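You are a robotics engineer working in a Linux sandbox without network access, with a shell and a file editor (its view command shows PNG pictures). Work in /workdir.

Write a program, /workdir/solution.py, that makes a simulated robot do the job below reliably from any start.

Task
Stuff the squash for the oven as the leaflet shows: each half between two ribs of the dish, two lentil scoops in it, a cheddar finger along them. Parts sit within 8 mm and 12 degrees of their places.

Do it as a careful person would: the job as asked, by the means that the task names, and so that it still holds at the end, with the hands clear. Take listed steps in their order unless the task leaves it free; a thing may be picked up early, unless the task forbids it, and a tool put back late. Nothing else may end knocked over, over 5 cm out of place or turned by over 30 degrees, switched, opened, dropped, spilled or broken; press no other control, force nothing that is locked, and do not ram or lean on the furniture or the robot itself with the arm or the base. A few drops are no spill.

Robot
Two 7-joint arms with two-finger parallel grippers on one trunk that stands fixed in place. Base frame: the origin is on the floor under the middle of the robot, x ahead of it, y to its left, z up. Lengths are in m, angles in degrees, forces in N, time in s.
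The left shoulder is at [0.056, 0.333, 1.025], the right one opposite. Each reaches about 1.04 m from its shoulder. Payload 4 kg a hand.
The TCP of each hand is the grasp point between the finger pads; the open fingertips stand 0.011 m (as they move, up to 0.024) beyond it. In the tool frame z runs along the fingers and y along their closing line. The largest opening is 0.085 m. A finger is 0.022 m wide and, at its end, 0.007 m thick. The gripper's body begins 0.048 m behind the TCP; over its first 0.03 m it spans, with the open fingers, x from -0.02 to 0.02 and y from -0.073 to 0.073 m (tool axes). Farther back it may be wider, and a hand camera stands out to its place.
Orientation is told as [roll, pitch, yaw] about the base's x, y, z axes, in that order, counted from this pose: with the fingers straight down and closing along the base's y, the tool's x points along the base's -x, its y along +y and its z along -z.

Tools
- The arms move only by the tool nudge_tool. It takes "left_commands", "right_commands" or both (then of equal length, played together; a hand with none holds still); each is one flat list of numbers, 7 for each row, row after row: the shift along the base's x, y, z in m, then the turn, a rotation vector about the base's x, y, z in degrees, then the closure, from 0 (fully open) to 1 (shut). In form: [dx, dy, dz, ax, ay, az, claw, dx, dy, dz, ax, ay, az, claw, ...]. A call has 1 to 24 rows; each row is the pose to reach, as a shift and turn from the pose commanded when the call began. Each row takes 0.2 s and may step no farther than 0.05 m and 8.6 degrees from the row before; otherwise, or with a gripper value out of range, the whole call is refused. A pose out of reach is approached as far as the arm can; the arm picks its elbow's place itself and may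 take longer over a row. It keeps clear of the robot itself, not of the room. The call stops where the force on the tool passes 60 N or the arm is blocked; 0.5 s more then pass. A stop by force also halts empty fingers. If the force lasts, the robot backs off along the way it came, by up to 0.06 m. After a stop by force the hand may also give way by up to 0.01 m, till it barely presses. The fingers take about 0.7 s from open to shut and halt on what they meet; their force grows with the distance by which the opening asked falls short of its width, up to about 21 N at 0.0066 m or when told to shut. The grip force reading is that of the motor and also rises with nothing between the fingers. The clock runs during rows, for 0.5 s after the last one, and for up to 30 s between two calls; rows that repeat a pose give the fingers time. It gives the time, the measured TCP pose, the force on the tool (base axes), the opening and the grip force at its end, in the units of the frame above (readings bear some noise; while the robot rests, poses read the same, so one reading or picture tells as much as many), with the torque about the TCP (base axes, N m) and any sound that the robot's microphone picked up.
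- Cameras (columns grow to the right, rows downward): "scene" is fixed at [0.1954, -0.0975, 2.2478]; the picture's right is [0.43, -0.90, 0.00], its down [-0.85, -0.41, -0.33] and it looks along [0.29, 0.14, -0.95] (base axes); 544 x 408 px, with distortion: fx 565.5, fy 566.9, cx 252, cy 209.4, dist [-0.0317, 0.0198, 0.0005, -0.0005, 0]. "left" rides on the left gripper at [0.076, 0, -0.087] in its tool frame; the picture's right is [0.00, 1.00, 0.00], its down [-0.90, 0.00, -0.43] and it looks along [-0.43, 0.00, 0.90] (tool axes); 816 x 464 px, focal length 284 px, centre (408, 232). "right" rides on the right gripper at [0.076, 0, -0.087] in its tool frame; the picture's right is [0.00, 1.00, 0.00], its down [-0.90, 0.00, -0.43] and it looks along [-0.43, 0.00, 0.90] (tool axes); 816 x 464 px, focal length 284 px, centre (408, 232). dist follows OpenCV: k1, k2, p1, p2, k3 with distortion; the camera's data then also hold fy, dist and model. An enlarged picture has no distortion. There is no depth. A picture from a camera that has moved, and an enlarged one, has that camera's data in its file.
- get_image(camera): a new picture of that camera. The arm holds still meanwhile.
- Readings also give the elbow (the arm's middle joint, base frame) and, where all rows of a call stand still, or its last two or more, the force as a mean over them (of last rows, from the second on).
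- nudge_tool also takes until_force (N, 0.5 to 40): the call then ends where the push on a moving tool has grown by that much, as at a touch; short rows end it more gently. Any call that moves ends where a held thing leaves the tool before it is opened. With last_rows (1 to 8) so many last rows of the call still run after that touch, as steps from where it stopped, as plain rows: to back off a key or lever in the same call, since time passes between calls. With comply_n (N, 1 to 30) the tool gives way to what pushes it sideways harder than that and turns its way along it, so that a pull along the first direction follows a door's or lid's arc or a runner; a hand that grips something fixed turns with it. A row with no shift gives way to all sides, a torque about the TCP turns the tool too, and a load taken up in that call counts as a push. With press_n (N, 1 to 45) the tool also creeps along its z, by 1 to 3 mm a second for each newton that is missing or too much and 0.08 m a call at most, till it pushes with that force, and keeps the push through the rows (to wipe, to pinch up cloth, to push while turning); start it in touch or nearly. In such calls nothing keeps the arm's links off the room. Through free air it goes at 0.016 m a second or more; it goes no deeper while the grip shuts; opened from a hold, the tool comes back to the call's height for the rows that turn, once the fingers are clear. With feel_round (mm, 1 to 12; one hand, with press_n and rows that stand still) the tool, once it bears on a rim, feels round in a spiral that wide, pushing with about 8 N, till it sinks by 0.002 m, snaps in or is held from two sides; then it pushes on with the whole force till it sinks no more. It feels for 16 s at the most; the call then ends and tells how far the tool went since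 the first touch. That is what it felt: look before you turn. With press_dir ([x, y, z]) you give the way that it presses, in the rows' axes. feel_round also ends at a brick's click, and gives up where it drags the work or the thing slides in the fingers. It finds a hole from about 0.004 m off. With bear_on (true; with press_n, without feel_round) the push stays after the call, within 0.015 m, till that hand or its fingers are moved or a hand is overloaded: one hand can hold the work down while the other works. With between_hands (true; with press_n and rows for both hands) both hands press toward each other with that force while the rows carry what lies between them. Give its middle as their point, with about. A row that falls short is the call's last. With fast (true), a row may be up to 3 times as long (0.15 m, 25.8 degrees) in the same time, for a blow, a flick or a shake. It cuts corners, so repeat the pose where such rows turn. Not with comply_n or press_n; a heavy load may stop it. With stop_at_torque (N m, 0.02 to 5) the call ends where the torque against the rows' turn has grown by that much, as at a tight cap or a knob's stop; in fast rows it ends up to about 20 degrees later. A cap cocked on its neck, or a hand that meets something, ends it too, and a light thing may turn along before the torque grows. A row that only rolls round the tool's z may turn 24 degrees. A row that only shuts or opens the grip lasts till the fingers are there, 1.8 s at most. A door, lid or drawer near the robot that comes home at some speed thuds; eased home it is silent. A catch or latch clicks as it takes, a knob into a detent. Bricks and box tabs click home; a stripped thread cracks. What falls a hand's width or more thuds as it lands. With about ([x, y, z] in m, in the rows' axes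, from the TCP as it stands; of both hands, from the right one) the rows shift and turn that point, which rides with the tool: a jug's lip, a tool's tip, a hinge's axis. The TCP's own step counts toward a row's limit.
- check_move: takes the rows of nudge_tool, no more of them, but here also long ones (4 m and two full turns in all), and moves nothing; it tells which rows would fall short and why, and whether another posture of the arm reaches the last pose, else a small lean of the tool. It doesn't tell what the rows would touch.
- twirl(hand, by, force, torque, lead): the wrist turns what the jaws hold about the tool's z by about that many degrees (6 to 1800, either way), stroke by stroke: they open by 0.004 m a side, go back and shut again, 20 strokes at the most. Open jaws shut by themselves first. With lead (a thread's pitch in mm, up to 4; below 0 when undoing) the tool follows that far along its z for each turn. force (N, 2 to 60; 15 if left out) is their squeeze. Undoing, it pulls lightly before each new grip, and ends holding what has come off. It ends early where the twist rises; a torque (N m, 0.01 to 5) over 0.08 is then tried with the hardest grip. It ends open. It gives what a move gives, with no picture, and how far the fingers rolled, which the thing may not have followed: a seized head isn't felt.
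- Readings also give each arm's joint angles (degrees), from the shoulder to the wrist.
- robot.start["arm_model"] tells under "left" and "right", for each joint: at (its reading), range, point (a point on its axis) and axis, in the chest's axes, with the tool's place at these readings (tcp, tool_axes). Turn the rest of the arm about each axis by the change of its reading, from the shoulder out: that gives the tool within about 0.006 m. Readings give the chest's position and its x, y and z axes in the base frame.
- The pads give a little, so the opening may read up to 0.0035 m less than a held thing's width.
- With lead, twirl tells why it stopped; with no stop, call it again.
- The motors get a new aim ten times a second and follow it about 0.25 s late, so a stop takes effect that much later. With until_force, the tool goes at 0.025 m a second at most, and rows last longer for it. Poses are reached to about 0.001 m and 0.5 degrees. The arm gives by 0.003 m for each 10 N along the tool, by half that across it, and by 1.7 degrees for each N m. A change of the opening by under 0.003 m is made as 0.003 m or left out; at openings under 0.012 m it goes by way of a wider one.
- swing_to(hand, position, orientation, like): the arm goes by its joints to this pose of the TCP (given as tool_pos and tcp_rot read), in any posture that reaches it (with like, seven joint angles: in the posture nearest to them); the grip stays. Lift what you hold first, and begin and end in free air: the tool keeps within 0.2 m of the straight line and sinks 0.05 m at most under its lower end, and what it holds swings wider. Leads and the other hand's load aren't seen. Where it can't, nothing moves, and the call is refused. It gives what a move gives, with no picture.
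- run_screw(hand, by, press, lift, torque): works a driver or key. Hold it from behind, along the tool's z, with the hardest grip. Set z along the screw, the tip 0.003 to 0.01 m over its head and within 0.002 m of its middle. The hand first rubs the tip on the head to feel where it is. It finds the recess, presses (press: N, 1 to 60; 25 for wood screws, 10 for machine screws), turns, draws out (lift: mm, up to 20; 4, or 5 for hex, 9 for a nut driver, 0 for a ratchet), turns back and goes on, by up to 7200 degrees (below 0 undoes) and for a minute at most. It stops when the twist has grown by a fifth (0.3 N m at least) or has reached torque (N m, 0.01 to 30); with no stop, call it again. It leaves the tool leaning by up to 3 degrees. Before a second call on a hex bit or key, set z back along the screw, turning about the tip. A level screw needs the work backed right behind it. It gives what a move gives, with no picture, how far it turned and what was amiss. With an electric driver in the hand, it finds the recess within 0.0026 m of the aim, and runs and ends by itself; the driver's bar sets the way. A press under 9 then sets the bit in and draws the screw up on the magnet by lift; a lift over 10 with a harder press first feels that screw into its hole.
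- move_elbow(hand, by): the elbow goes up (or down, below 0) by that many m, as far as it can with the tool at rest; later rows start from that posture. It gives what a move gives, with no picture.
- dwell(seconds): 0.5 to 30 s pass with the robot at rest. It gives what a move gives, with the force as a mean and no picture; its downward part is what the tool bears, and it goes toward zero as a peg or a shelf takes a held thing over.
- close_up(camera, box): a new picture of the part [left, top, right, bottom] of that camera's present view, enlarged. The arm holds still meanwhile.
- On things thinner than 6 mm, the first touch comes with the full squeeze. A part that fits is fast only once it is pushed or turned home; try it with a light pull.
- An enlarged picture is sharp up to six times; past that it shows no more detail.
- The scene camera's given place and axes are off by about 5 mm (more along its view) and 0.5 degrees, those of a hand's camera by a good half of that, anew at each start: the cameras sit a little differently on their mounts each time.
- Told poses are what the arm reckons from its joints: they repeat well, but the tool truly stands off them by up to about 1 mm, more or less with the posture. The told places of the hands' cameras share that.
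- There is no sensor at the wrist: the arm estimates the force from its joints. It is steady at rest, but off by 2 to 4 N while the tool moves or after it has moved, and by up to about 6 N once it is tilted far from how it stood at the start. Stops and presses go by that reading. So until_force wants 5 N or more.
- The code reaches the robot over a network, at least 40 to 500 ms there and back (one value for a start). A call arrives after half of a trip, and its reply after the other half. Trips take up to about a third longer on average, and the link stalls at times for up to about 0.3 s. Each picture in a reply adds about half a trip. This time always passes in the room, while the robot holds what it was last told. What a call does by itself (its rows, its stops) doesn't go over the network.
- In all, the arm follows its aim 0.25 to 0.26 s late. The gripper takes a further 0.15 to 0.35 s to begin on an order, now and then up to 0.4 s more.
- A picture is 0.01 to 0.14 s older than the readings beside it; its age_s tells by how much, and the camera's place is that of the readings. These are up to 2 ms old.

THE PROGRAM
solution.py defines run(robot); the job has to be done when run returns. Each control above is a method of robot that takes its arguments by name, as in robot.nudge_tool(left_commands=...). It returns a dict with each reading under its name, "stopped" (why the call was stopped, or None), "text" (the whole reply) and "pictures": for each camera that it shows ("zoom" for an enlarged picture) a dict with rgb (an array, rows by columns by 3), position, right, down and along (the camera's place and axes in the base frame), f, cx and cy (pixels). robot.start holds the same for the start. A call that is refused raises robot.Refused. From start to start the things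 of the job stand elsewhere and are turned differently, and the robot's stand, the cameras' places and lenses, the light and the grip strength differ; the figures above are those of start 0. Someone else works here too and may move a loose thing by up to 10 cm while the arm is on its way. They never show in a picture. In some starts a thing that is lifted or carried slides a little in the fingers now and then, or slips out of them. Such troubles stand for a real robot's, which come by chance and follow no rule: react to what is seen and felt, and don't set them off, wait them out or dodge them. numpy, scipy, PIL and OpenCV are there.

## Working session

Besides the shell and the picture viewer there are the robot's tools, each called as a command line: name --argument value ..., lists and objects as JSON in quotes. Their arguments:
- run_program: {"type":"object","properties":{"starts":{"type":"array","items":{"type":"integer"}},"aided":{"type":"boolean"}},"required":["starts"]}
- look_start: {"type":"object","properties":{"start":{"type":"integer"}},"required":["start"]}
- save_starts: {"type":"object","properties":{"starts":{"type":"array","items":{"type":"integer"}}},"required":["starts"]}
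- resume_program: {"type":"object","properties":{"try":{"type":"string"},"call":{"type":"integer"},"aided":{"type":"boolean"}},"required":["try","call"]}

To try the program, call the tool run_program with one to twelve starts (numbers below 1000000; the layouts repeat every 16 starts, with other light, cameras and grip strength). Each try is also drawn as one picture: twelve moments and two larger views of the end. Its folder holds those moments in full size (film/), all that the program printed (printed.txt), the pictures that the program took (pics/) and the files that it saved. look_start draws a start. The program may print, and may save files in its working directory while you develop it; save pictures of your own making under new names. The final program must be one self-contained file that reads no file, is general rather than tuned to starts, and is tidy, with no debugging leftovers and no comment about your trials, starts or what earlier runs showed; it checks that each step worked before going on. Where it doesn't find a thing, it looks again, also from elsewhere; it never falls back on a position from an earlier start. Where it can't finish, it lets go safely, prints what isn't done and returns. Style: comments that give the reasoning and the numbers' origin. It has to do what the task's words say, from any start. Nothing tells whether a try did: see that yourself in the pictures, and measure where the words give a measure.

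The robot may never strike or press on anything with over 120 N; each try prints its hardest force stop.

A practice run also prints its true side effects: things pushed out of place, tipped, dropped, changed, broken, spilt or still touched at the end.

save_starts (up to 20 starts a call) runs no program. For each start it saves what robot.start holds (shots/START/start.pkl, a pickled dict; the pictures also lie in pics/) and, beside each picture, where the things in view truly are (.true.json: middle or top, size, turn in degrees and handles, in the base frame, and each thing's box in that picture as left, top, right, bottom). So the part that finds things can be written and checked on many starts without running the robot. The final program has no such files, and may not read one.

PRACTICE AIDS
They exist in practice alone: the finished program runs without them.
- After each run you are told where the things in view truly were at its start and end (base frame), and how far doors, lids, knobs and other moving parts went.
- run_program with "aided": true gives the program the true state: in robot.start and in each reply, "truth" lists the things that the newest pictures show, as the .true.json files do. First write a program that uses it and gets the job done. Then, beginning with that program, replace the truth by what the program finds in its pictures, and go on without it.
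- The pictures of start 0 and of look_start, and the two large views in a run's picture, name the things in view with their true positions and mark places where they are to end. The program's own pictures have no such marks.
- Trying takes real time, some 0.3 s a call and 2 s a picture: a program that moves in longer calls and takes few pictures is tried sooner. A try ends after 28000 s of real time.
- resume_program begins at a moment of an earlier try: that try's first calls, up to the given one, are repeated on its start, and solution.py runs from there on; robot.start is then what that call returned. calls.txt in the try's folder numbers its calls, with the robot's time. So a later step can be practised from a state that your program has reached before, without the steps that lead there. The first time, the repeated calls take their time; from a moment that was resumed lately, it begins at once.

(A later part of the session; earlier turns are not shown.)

run_program --starts '[84,85]' --aided true

```text
start 84: the program ran to its end; ended at 512 s after 320 calls; force stops 0; side effects: none; picture: runs/038_start84/film.png
truly, at the start (base frame, m): hollow squash half middle [0.662, 0.405, 0.775], turned -90.0 degrees; lentil stuffing scoop middle [0.697, -0.145, 0.773], turned -90.0 degrees; lentil stuffing scoop middle [0.622, -0.145, 0.773], turned -90.0 degrees; cheddar finger middle [0.552, 0.375, 0.765], turned 0.0 degrees; hollow squash half middle [0.662, 0.322, 0.775], turned -90.0 degrees; lentil stuffing scoop middle [0.697, -0.215, 0.773], turned -90.0 degrees; lentil stuffing scoop middle [0.622, -0.215, 0.773], turned -90.0 degrees; cheddar finger middle [0.552, 0.26, 0.765], turned 0.0 degrees; hollow squash half middle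 [0.662, 0.239, 0.775], turned -90.0 degrees; lentil stuffing scoop middle [0.697, -0.285, 0.773], turned -90.0 degrees; lentil stuffing scoop middle [0.622, -0.285, 0.773], turned -90.0 degrees; cheddar finger middle [0.532, -0.224, 0.765], turned -67.0 degrees; ribbed oven dish middle [0.644, 0.05, 0.773], turned -90.0 degrees; walnut carving board middle [0.622, 0.05, 0.755], turned -90.0 degrees
truly, at the end (base frame, m): hollow squash half middle [0.643, 0.132, 0.78], turned -90.0 degrees; lentil stuffing scoop middle [0.661, 0.131, 0.79], turned -91.0 degrees; lentil stuffing scoop middle [0.624, 0.133, 0.79], turned -90.0 degrees; cheddar finger middle [0.644, 0.132, 0.809], turned 90.0 degrees; hollow squash half middle [0.643, 0.049, 0.78], turned -90.0 degrees; lentil stuffing scoop middle [0.661, 0.049, 0.79], turned -90.0 degrees; lentil stuffing scoop middle [0.625, 0.049, 0.79], turned -90.0 degrees; cheddar finger middle [0.644, 0.05, 0.809], turned 90.0 degrees; hollow squash half middle [0.642, -0.032, 0.78], turned -90.0 degrees; lentil stuffing scoop middle [0.624, -0.032, 0.79], turned -90.0 degrees; cheddar finger middle [0.643, -0.032, 0.809], turned -90.0 degrees; cream side plate middle [0.698, 0.611, 0.76], turned 8.0 degrees
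All three halves are stuffed.
calls 320 troubles 3 drops 0 max tilt 0

start 85: the program ran to its end; ended at 624 s after 334 calls; force stops 0; side effects: none; picture: runs/038_start85/film.png
truly, at the start (base frame, m): hollow squash half middle [0.712, 0.255, 0.775], turned -90.0 degrees; lentil stuffing scoop middle [0.747, -0.295, 0.773], turned -90.0 degrees; lentil stuffing scoop middle [0.666, -0.309, 0.773], turned -96.0 degrees; cheddar finger middle [0.583, 0.217, 0.765], turned 161.0 degrees; hollow squash half middle [0.712, 0.172, 0.775], turned -90.0 degrees; lentil stuffing scoop middle [0.747, -0.365, 0.773], turned -90.0 degrees; lentil stuffing scoop middle [0.672, -0.365, 0.773], turned -90.0 degrees; cheddar finger middle [0.588, 0.11, 0.765], turned -89.0 degrees; hollow squash half middle [0.712, 0.089, 0.775], turned -90.0 degrees; lentil stuffing scoop middle [0.747, -0.435, 0.773], turned -90.0 degrees; lentil stuffing scoop middle [0.672, -0.435, 0.773], turned -90.0 degrees; cheddar finger middle [0.602, -0.365, 0.765], turned 0.0 degrees; walnut carving board middle [0.672, -0.1, 0.755], turned -90.0 degrees; ribbed oven dish middle [0.694, -0.1, 0.773], turned -90.0 degrees; cream side plate middle [0.745, 0.448, 0.76], turned -10.0 degrees
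truly, at the end (base frame, m): hollow squash half middle [0.694, -0.017, 0.78], turned -90.0 degrees; lentil stuffing scoop middle [0.711, -0.018, 0.79], turned -90.0 degrees; lentil stuffing scoop middle [0.674, -0.017, 0.79], turned -98.0 degrees; cheddar finger middle [0.695, -0.018, 0.809], turned 91.0 degrees; hollow squash half middle [0.693, -0.101, 0.78], turned -90.0 degrees; lentil stuffing scoop middle [0.674, -0.101, 0.79], turned -88.0 degrees; lentil stuffing scoop middle [0.71, -0.101, 0.79], turned -91.0 degrees; cheddar finger middle [0.694, -0.101, 0.809], turned -90.0 degrees; hollow squash half middle [0.693, -0.183, 0.78], turned -90.0 degrees; lentil stuffing scoop middle [0.712, -0.184, 0.79], turned -91.0 degrees; lentil stuffing scoop middle [0.674, -0.183, 0.79], turned -90.0 degrees; cheddar finger middle [0.694, -0.183, 0.809], turned -90.0 degrees; cream side plate middle [0.745, 0.448, 0.76], turned -10.0 degrees
All three halves are stuffed.
calls 334 troubles 4 drops 0 max tilt 0
```

```bash
cd /workdir && grep -h -A3 MISREAD runs/038_start84/log.txt | cut -c1-150; echo; grep -h "TROUBLE\|NOPICK\|NOGRIP\|LAID" runs/038_start85/log.txt | cut -c1-150; grep -h " done " runs/038_start84/log.txt | tail -n 4 | cut -c1-400
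```

```text
78 139s MISREAD <half 643.2 -31.0 780.9 y12.9 t0 m1.00 s0.98 err 1.2 1.0 0.9 12.9>
86 148s inspect <half 643.2 -31.7 780.7 y-0.1 t0 m0.98 s0.89 err 1.2 0.3 0.7 -0.1>
86 148s NOPICK
86 148s TROUBLE
--
99 166s MISREAD <half 642.9 -31.6 781.0 y13.0 t0 m1.00 s0.99 err 0.9 0.4 1.0 13.0>
103 177s inspect <scoop 697.6 -144.5 774.3 y1.4 t0 m1.00 s1.00 err 0.6 0.5 1.3>
103 177s plan [right h0 l30>30 w30.7 o45 direct off[-2.9, -0.0, 17.4]]
107 185s grip 0.0307 0.028 0.0307 6.2
--
206 327s MISREAD <scoop 624.8 -31.9 791.3 y-1.1 t80 m0.85 s1.00 err 0.8 0.1 1.3>
214 338s inspect <scoop 624.9 -31.6 791.3 y3.3 t0 m0.77 s1.00 err 0.9 0.4 1.3>
214 338s NOPICK
214 338s TROUBLE
--
227 358s MISREAD <scoop 625.0 -31.4 791.3 y-0.6 t80 m0.86 s1.00 err 1.0 0.6 1.3>
231 372s inspect <finge 552.3 260.0 765.8 y90.0 t0 m1.00 s1.00 err 0.3 -0.0 0.8 -0.0>
231 372s plan [left h-90 l10>10 w28.3 o42 direct off[-4.3, 0.0, 21.2]]
235 381s grip 0.0283 0.0256 0.0279 6.6
--
297 477s MISREAD <finge 643.8 -31.0 809.1 y14.1 t0 m0.96 s1.00 err 0.8 1.0 0.1 14.1>
305 486s inspect <finge 643.7 -31.0 808.7 y0.3 t0 m0.94 s0.90 err 0.7 1.0 -0.3 0.3>
305 486s NOPICK
305 486s TROUBLE
--
318 505s MISREAD <finge 643.4 -31.2 809.1 y14.1 t0 m0.96 s1.00 err 0.4 0.8 0.1 14.1>

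85 163s NOPICK
85 163s TROUBLE
151 280s NOPICK
151 280s TROUBLE
234 430s NOPICK
234 430s TROUBLE
319 591s NOPICK
319 591s TROUBLE
193 308s done <half 643.1 -31.6 781.4 y-0.1 t0 m1.00 s1.00 err 1.1 0.4 1.4 -0.1> <scoop 624.9 -31.2 791.3 y-4.4 t0 m0.98 s1.00 err 0.9 0.8 1.3>
244 393s done <scoop 625.7 50.1 791.3 y8.4 t0 m0.84 s1.00 err 0.7 1.1 1.3> <scoop 661.9 49.6 791.4 y14.3 t0 m0.79 s1.00 err 0.9 0.6 1.4> <half 643.6 49.7 781.4 y-0.2 t0 m1.00 s1.00 err 0.6 0.7 1.4 -0.2> <finge 644.4 50.1 809.8 y0.5 t0 m0.92 s1.00 err 0.4 0.1 0.8 0.5>
267 427s done <scoop 625.0 -31.4 791.3 y-0.6 t80 m0.86 s1.00 err 1.0 0.6 1.3> <scoop 661.5 -30.5 791.3 y15.1 t0 m0.80 s1.00 err 0.5 0.5 1.3> <half 642.9 -31.7 781.5 y0.0 t0 m1.00 s1.00 err 0.9 0.3 1.5 0.0> <finge 643.5 -31.3 809.8 y0.5 t0 m0.95 s1.00 err 0.5 0.7 0.8 0.5>
284 458s done <scoop 625.3 133.5 791.3 y9.7 t0 m0.87 s1.00 err 1.3 0.5 1.3> <scoop 662.1 131.7 791.4 y16.2 t0 m0.85 s1.00 err 1.1 0.7 1.4> <half 643.0 132.2 781.3 y0.0 t0 m1.00 s1.00 err 0.0 0.2 1.3 0.0> <finge 643.7 132.1 809.6 y0.3 t0 m0.95 s1.00 err -0.3 0.1 0.6 0.3>
```

View /workdir/runs/038_start84/film.png

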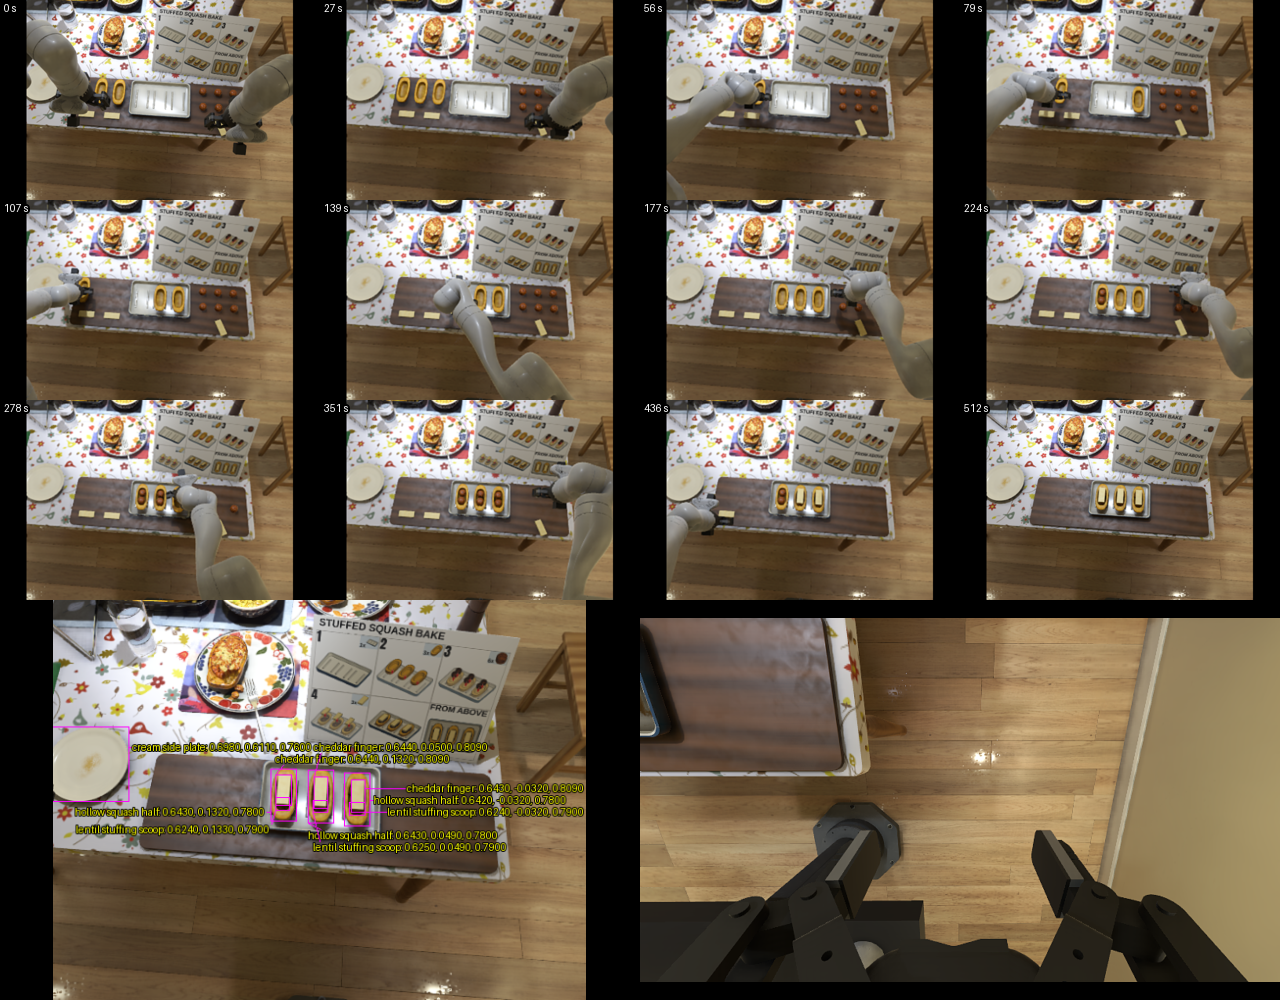

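```bash
cd /workdir && cp dev/main.py dev/main_v5a.py && cat dev/main.py dev/log.py dev/stress.py > solution.py; cat dev/verdict.py | head -40
```

```text
"""verdict.py prefix...: the parts' true end places against the leaflet's, from each try's report"""
import sys,glob,re,os,numpy as np
print(os.listdir(glob.glob('/workdir/runs/%s*'%sys.argv[1])[0]))
```

run_program --starts '[86,87,88,89]' --aided true

```text
start 86: the program ran to its end; ended at 1553 s after 802 calls; force stops 0; side effects: none; picture: runs/039_start86/film.png
truly, at the start (base frame, m): hollow squash half middle [0.712, 0.305, 0.775], turned -90.0 degrees; lentil stuffing scoop middle [0.747, -0.245, 0.773], turned -90.0 degrees; lentil stuffing scoop middle [0.672, -0.245, 0.773], turned -90.0 degrees; cheddar finger middle [0.589, 0.263, 0.765], turned 38.0 degrees; hollow squash half middle [0.712, 0.222, 0.775], turned -90.0 degrees; lentil stuffing scoop middle [0.747, -0.315, 0.773], turned -90.0 degrees; lentil stuffing scoop middle [0.672, -0.315, 0.773], turned -90.0 degrees; cheddar finger middle [0.602, 0.16, 0.765], turned 0.0 degrees; hollow squash half middle [0.712, 0.139, 0.775], turned -90.0 degrees; lentil stuffing scoop middle [0.747, -0.385, 0.773], turned -90.0 degrees; lentil stuffing scoop middle [0.672, -0.385, 0.773], turned -90.0 degrees; cheddar finger middle [0.597, -0.297, 0.765], turned -86.0 degrees
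truly, at the end (base frame, m): hollow squash half middle [0.693, 0.032, 0.78], turned -90.0 degrees; lentil stuffing scoop middle [0.712, -0.134, 0.79], turned -78.0 degrees; lentil stuffing scoop middle [0.706, 0.03, 0.79], turned -166.0 degrees; cheddar finger middle [0.694, 0.033, 0.809], turned 90.0 degrees; hollow squash half middle [0.693, -0.047, 0.78], turned -88.0 degrees; lentil stuffing scoop middle [0.675, 0.033, 0.79], turned 42.0 degrees; lentil stuffing scoop middle [0.711, -0.049, 0.79], turned -89.0 degrees; cheddar finger middle [0.694, -0.047, 0.809], turned 92.0 degrees; hollow squash half middle [0.692, -0.135, 0.78], turned -90.0 degrees; lentil stuffing scoop middle [0.676, -0.047, 0.79], turned -88.0 degrees; lentil stuffing scoop middle [0.678, -0.134, 0.79], turned -138.0 degrees; cheddar finger middle [0.694, -0.135, 0.809], turned -90.0 degrees; cream side plate middle [0.728, 0.507, 0.76], turned 13.0 degrees
All three halves are stuffed.
calls 802 troubles 19 drops 7 max tilt 3

start 87: the program ran to its end; ended at 1215 s after 652 calls; force stops 0; side effects: none; picture: runs/039_start87/film.png
truly, at the start (base frame, m): hollow squash half middle [0.612, 0.355, 0.775], turned -90.0 degrees; lentil stuffing scoop middle [0.647, -0.195, 0.773], turned -90.0 degrees; lentil stuffing scoop middle [0.572, -0.195, 0.773], turned -90.0 degrees; cheddar finger middle [0.502, 0.325, 0.765], turned 0.0 degrees; hollow squash half middle [0.612, 0.272, 0.775], turned -90.0 degrees; lentil stuffing scoop middle [0.647, -0.265, 0.773], turned -90.0 degrees; lentil stuffing scoop middle [0.558, -0.277, 0.773], turned 59.0 degrees; cheddar finger middle [0.502, 0.21, 0.765], turned 0.0 degrees; hollow squash half middle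 [0.612, 0.189, 0.775], turned -90.0 degrees; lentil stuffing scoop middle [0.66, -0.32, 0.773], turned 106.0 degrees; lentil stuffing scoop middle [0.572, -0.335, 0.773], turned -90.0 degrees; cheddar finger middle [0.502, -0.265, 0.765], turned 0.0 degrees; ribbed oven dish middle [0.594, 0.0, 0.773], turned -90.0 degrees; walnut carving board middle [0.572, 0.0, 0.755], turned -90.0 degrees; dinner fork middle [0.805, 0.167, 0.772], turned 19.0 degrees; squash leaflet middle [0.859, -0.172, 0.883], turned -91.0 degrees
truly, at the end (base frame, m): hollow squash half middle [0.592, 0.082, 0.78], turned -90.0 degrees; lentil stuffing scoop middle [0.61, 0.081, 0.79], turned -90.0 degrees; lentil stuffing scoop middle [0.573, 0.081, 0.79], turned -90.0 degrees; cheddar finger middle [0.593, 0.082, 0.809], turned 91.0 degrees; hollow squash half middle [0.593, 0.0, 0.78], turned -90.0 degrees; lentil stuffing scoop middle [0.61, 0.001, 0.79], turned -90.0 degrees; lentil stuffing scoop middle [0.574, 0.0, 0.79], turned 59.0 degrees; cheddar finger middle [0.594, 0.0, 0.809], turned 90.0 degrees; hollow squash half middle [0.593, -0.082, 0.78], turned -90.0 degrees; lentil stuffing scoop middle [0.576, -0.082, 0.79], turned -102.0 degrees; lentil stuffing scoop middle [0.61, -0.08, 0.79], turned -96.0 degrees; cheddar finger middle [0.594, -0.081, 0.809], turned -91.0 degrees; cream side plate middle [0.708, 0.535, 0.76], turned -7.0 degrees
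All three halves are stuffed.
calls 652 troubles 14 drops 7 max tilt 180

start 88: the program ran to its end; ended at 459 s after 266 calls; force stops 0; side effects: none; picture: runs/039_start88/film.png
truly, at the start (base frame, m): hollow squash half middle [0.662, 0.405, 0.775], turned -90.0 degrees; lentil stuffing scoop middle [0.697, -0.145, 0.773], turned -90.0 degrees; lentil stuffing scoop middle [0.622, -0.145, 0.773], turned -90.0 degrees; cheddar finger middle [0.537, 0.359, 0.765], turned 56.0 degrees; hollow squash half middle [0.662, 0.322, 0.775], turned -90.0 degrees; lentil stuffing scoop middle [0.684, -0.215, 0.773], turned -159.0 degrees; lentil stuffing scoop middle [0.622, -0.215, 0.773], turned -90.0 degrees; cheddar finger middle [0.552, 0.26, 0.765], turned 0.0 degrees; hollow squash half middle [0.662, 0.239, 0.775], turned -90.0 degrees; lentil stuffing scoop middle [0.697, -0.285, 0.773], turned -90.0 degrees; lentil stuffing scoop middle [0.622, -0.285, 0.773], turned -90.0 degrees; cheddar finger middle [0.552, -0.215, 0.765], turned 0.0 degrees; walnut carving board middle [0.622, 0.05, 0.755], turned -90.0 degrees; ribbed oven dish middle [0.644, 0.05, 0.773], turned -90.0 degrees
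truly, at the end (base frame, m): hollow squash half middle [0.643, 0.132, 0.78], turned -90.0 degrees; lentil stuffing scoop middle [0.625, 0.132, 0.79], turned -91.0 degrees; lentil stuffing scoop middle [0.66, 0.132, 0.79], turned -90.0 degrees; cheddar finger middle [0.644, 0.132, 0.809], turned 91.0 degrees; hollow squash half middle [0.643, 0.05, 0.78], turned -90.0 degrees; lentil stuffing scoop middle [0.659, 0.049, 0.79], turned -163.0 degrees; lentil stuffing scoop middle [0.625, 0.05, 0.79], turned -90.0 degrees; cheddar finger middle [0.644, 0.051, 0.809], turned 90.0 degrees; hollow squash half middle [0.644, -0.033, 0.78], turned -90.0 degrees; lentil stuffing scoop middle [0.663, -0.034, 0.79], turned -92.0 degrees; lentil stuffing scoop middle [0.626, -0.032, 0.79], turned -91.0 degrees; cheddar finger middle [0.645, -0.034, 0.809], turned -90.0 degrees; cream side plate middle [0.649, 0.607, 0.76], turned -22.0 degrees
All three halves are stuffed.
calls 266 troubles 1 drops 0 max tilt 0

start 89: the program ran to its end; ended at 876 s after 524 calls; force stops 0; side effects: none; picture: runs/039_start89/film.png
truly, at the start (base frame, m): hollow squash half middle [0.662, 0.405, 0.775], turned -90.0 degrees; lentil stuffing scoop middle [0.689, -0.152, 0.773], turned 116.0 degrees; lentil stuffing scoop middle [0.633, -0.157, 0.773], turned -67.0 degrees; cheddar finger middle [0.552, 0.375, 0.765], turned 0.0 degrees; hollow squash half middle [0.662, 0.322, 0.775], turned -90.0 degrees; lentil stuffing scoop middle [0.697, -0.215, 0.773], turned -90.0 degrees; lentil stuffing scoop middle [0.635, -0.21, 0.773], turned -7.0 degrees; cheddar finger middle [0.566, 0.244, 0.765], turned -10.0 degrees; hollow squash half middle [0.662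, 0.239, 0.775], turned -90.0 degrees; lentil stuffing scoop middle [0.697, -0.285, 0.773], turned -90.0 degrees; lentil stuffing scoop middle [0.622, -0.285, 0.773], turned -90.0 degrees; cheddar finger middle [0.552, -0.215, 0.765], turned 0.0 degrees; walnut carving board middle [0.622, 0.05, 0.755], turned -90.0 degrees; ribbed oven dish middle [0.644, 0.05, 0.773], turned -90.0 degrees; squash leaflet middle [0.886, -0.143, 0.883], turned -91.0 degrees; dinner fork middle [0.855, 0.217, 0.772], turned 19.0 degrees
truly, at the end (base frame, m): hollow squash half middle [0.643, 0.049, 0.78], turned -90.0 degrees; lentil stuffing scoop middle [0.659, 0.132, 0.79], turned 115.0 degrees; lentil stuffing scoop middle [0.623, 0.131, 0.79], turned -107.0 degrees; cheddar finger middle [0.642, 0.131, 0.809], turned 90.0 degrees; hollow squash half middle [0.642, 0.131, 0.78], turned -90.0 degrees; lentil stuffing scoop middle [0.625, 0.049, 0.79], turned -90.0 degrees; lentil stuffing scoop middle [0.66, 0.048, 0.79], turned -11.0 degrees; cheddar finger middle [0.643, 0.049, 0.809], turned 90.0 degrees; hollow squash half middle [0.643, -0.032, 0.78], turned -90.0 degrees; lentil stuffing scoop middle [0.625, -0.032, 0.79], turned -90.0 degrees; lentil stuffing scoop middle [0.662, -0.031, 0.79], turned -88.0 degrees; cheddar finger middle [0.645, -0.033, 0.809], turned -90.0 degrees; cream side plate middle [0.65, 0.631, 0.76], turned 16.0 degrees
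All three halves are stuffed.
calls 524 troubles 10 drops 7 max tilt 0
```

```bash
cd /workdir && grep -n "TILT1[5-8]\|FAKE\|LAID" runs/039_start87/log.txt | sed -E 's/survey (True|False) <dish[^>]*>/survey/' | python3 -c "
import sys,re
for l in sys.stdin:
    head=l.split('<')[0]; T=[t for t in re.findall(r'<[^>]*>',l) if 'TILT' in t]
    print(head.strip()[:70],*T)
" | cut -c1-220
```

```text
44:149 249s FAKE 0.0293 5 11
45:149 249s stopped right FAKE DROP 1.2 -1.6 -0.2 [-10.1, 48.5, 0.8] [
65:217 384s LAID [520.0, -361.9, 843.4]
84:288 516s FAKE 0.028 10 18
85:288 516s stopped left FAKE DROP -0.3 2.6 -0.2 [21.9, -49.2, -0.1] [
96:318 570s LAID [576.8, -214.0, 801.9]
104:350 631s LAID [597.2, -221.6, 778.5]
107:365 664s survey <finge 600.1 -221.0 765.3 y-89.8 t0 m1.00 s1.00 err 1.1 -0.0 0.3 0.2 TILT180>
108:369 679s inspect <finge 599.3 -221.2 765.3 y-89.9 t0 m1.00 s1.00 err 0.3 -0.2 0.3 0.1 TILT180>
111:373 688s picked <finge 598.0 -220.2 765.0 y-90.0 t0 m1.00 s1.00 err -1.0 0.8 0.0 0.0 TILT180>
112:383 702s done <finge 594.5 -0.3 809.1 y0.5 t0 m0.95 s1.00 err 0.5 -0.3 0.1 0.5 TILT180>
117:391 720s FAKE 0.028 14 18
118:391 720s stopped right FAKE DROP 1.4 -2.1 0.2 [-0.8, 0.1, -0.1] [2
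122:405 740s survey <finge 594.2 -0.3 808.3 y0.4 t0 m0.98 s1.00 err 0.2 -0.3 -0.7 0.4 TILT180> <finge 578.3 -122.3 784.7 y1.0 t67 m0.78 s1.00 err 0.3 -0.3 5.7 -17.0 TILT90>
128:421 776s FAKE 0.0696 13 19
129:421 776s stopped right FAKE DROP -0.1 -1.6 -0.1 [-0.7, -5.9, 0.3] 
130:422 777s LAID [571.0, -214.7, 860.6]
132:435 797s survey <finge 567.8 -206.4 772.0 y73.4 t98 m0.80 s1.00 err 0.8 1.6 -2.0 -2.6 TILT90> <finge 594.1 -0.6 808.4 y0.4 t0 m0.99 s1.00 err 0.1 -0.6 -0.6 0.4 TILT180>
138:453 836s LAID [567.6, -230.8, 777.9]
140:467 858s survey <finge 594.1 -0.1 808.3 y0.4 t0 m0.99 s1.00 err 0.1 -0.1 -0.7 0.4 TILT180>
145:477 887s FAKE 0.0276 14 18
146:477 887s stopped right FAKE DROP 0.2 -2.3 0.5 [0.1, -0.3, 0.2] [41
150:491 907s survey <finge 594.1 -0.3 808.4 y0.4 t0 m0.98 s1.00 err 0.1 -0.3 -0.6 0.4 TILT180> <finge 588.9 -120.7 785.7 y-0.6 t68 m0.75 s1.00 err -0.1 0.3 6.7 -10.6 TILT90>
156:509 947s LAID [602.3, -209.8, 799.9]
158:523 967s survey <finge 619.2 -210.2 764.8 y-90.0 t0 m1.00 s1.00 err 1.2 -0.2 -0.2 0.0 TILT180> <finge 594.1 -0.4 808.2 y0.5 t0 m0.98 s1.00 err 0.1 -0.4 -0.8 0.5 TILT180>
159:527 981s inspect <finge 618.3 -210.4 764.8 y-89.8 t0 m1.00 s1.00 err 0.3 -0.4 -0.2 0.2 TILT180>
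162:531 990s picked <finge 617.3 -210.6 764.8 y89.9 t0 m0.99 s1.00 err -0.7 -0.6 -0.2 -0.1 TILT180>
163:533 994s FAKE 0.028 5 18
164:533 994s stopped right FAKE DROP 0.4 -2.2 1.1 [-12.4, 67.8, -0.2] 
167:547 1015s survey <finge 608.9 -171.7 764.8 y19.9 t0 m1.00 s1.00 err 0.9 1.3 -0.2 -0.1 TILT180> <finge 594.2 -0.3 808.2 y0.4 t0 m0.98 s1.00 err 0.2 -0.3 -0.8 0.4 TILT180>
168:551 1029s inspect <finge 608.8 -173.1 764.8 y19.8 t0 m1.00 s1.00 err 0.8 -0.1 -0.2 -0.2 TILT180>
171:555 1036s picked <finge 608.3 -173.1 764.8 y19.9 t0 m1.00 s1.00 err 0.3 -0.1 -0.2 -0.1 TILT180>
172:557 1039s FAKE 0.028 1 5
173:557 1039s stopped right FAKE DROP -1 -2.2 2.2 [-0.1, 0.5, 0.9] [46
177:571 1059s survey <finge 594.1 -0.4 808.5 y0.4 t0 m0.97 s1.00 err 0.1 -0.4 -0.5 0.4 TILT180> <finge 596.6 -124.1 779.0 y0.2 t112 m0.77 s1.00 err 0.6 -0.1 -1.0 0.2 TILT64>
183:589 1099s LAID [603.8, -210.9, 798.9]
185:603 1120s survey <finge 594.2 -0.1 808.3 y0.4 t0 m0.98 s1.00 err 0.2 -0.1 -0.7 0.4 TILT180>
196:650 1207s survey <finge 594.5 -0.6 808.5 y0.5 t0 m0.97 s1.00 err 0.5 -0.6 -0.5 0.5 TILT180>
```

```bash
cd /workdir && cp dev/main.py solution.py && diff dev/main_v4c.py solution.py; python3 -m pyflakes solution.py 2>&1 | head
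```

```text
404a405
>         self.passed = []                     # parts that a look from all round found well placed
446,447c447,452
<         """Nothing floats: it touches the board or, by the dish, lies at most on a stuffed half.
<         A fitted height may be 0.015 off."""
---
>         """Nothing floats: it touches the board or, by the dish, lies at most on a stuffed half (a
>         fitted height may be 0.015 off). And nothing props up a scoop that is down in a half: it
>         stands, or lies on its side (a fitted tilt may be 25 off). Other tilts only fit its shadow."""
>         if thing.kind is SCOOP and abs(thing.tilt - 90) > 25 and self.in_dish(thing) and any(
>                 half.outside(thing.pos, HALF.hollow[:3]) < 0 and thing.pos[2] < half.top for half in self.of(HALF)):
>             return False
519a525,529
>     def trusted(self, thing):
>         """Whether it was found well placed by a better look than a survey has of it: one from all
>         round, or one before it was covered. A later look's error of 0.003 must not undo that."""
>         return self.covered(thing) or any(old.kind is thing.kind and old.off(thing) < 0.003 for old in self.passed)
> 
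521,522c531,532
<         """The part that sits well in this place: the task's 8 mm less the error of a look. A scoop
<         passed this check before it was covered; a later look's error must not undo that."""
---
>         """The part that sits well in this place: the task's 8 mm less the error of a look."""
>         limit = 0.007 if place.kind is SCOOP else 0.006
524,526c534,535
<             aligned = thing.kind is SCOOP or abs(fold(thing.yaw - place.yaw)) < ASKEW
<             limit = 0.006 if thing.kind is not SCOOP else 0.010 if self.covered(thing) else 0.007
<             if aligned and thing.tilt < ASKEW and thing.off(place) < limit:
---
>             aligned = thing.tilt < ASKEW and (thing.kind is SCOOP or abs(fold(thing.yaw - place.yaw)) < ASKEW)
>             if aligned and thing.off(place) < limit or self.trusted(thing) and thing.off(place) < limit + 0.003:
529a539,541
>     def placed(self, kind):
>         return [self.occupant(place) for place in self.places(kind)]
> 
787,788c799
<         placed = [scene.occupant(place) for place in scene.places(kind)]
<         loose = [thing for thing in scene.of(kind) if thing not in placed]
---
>         loose = [thing for thing in scene.of(kind) if thing not in scene.placed(kind)]
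891a903,905
>         if thing and thing in scene.placed(thing.kind):
>             scene.passed.append(thing)
>             return None
python3.13: No module named pyflakes
```

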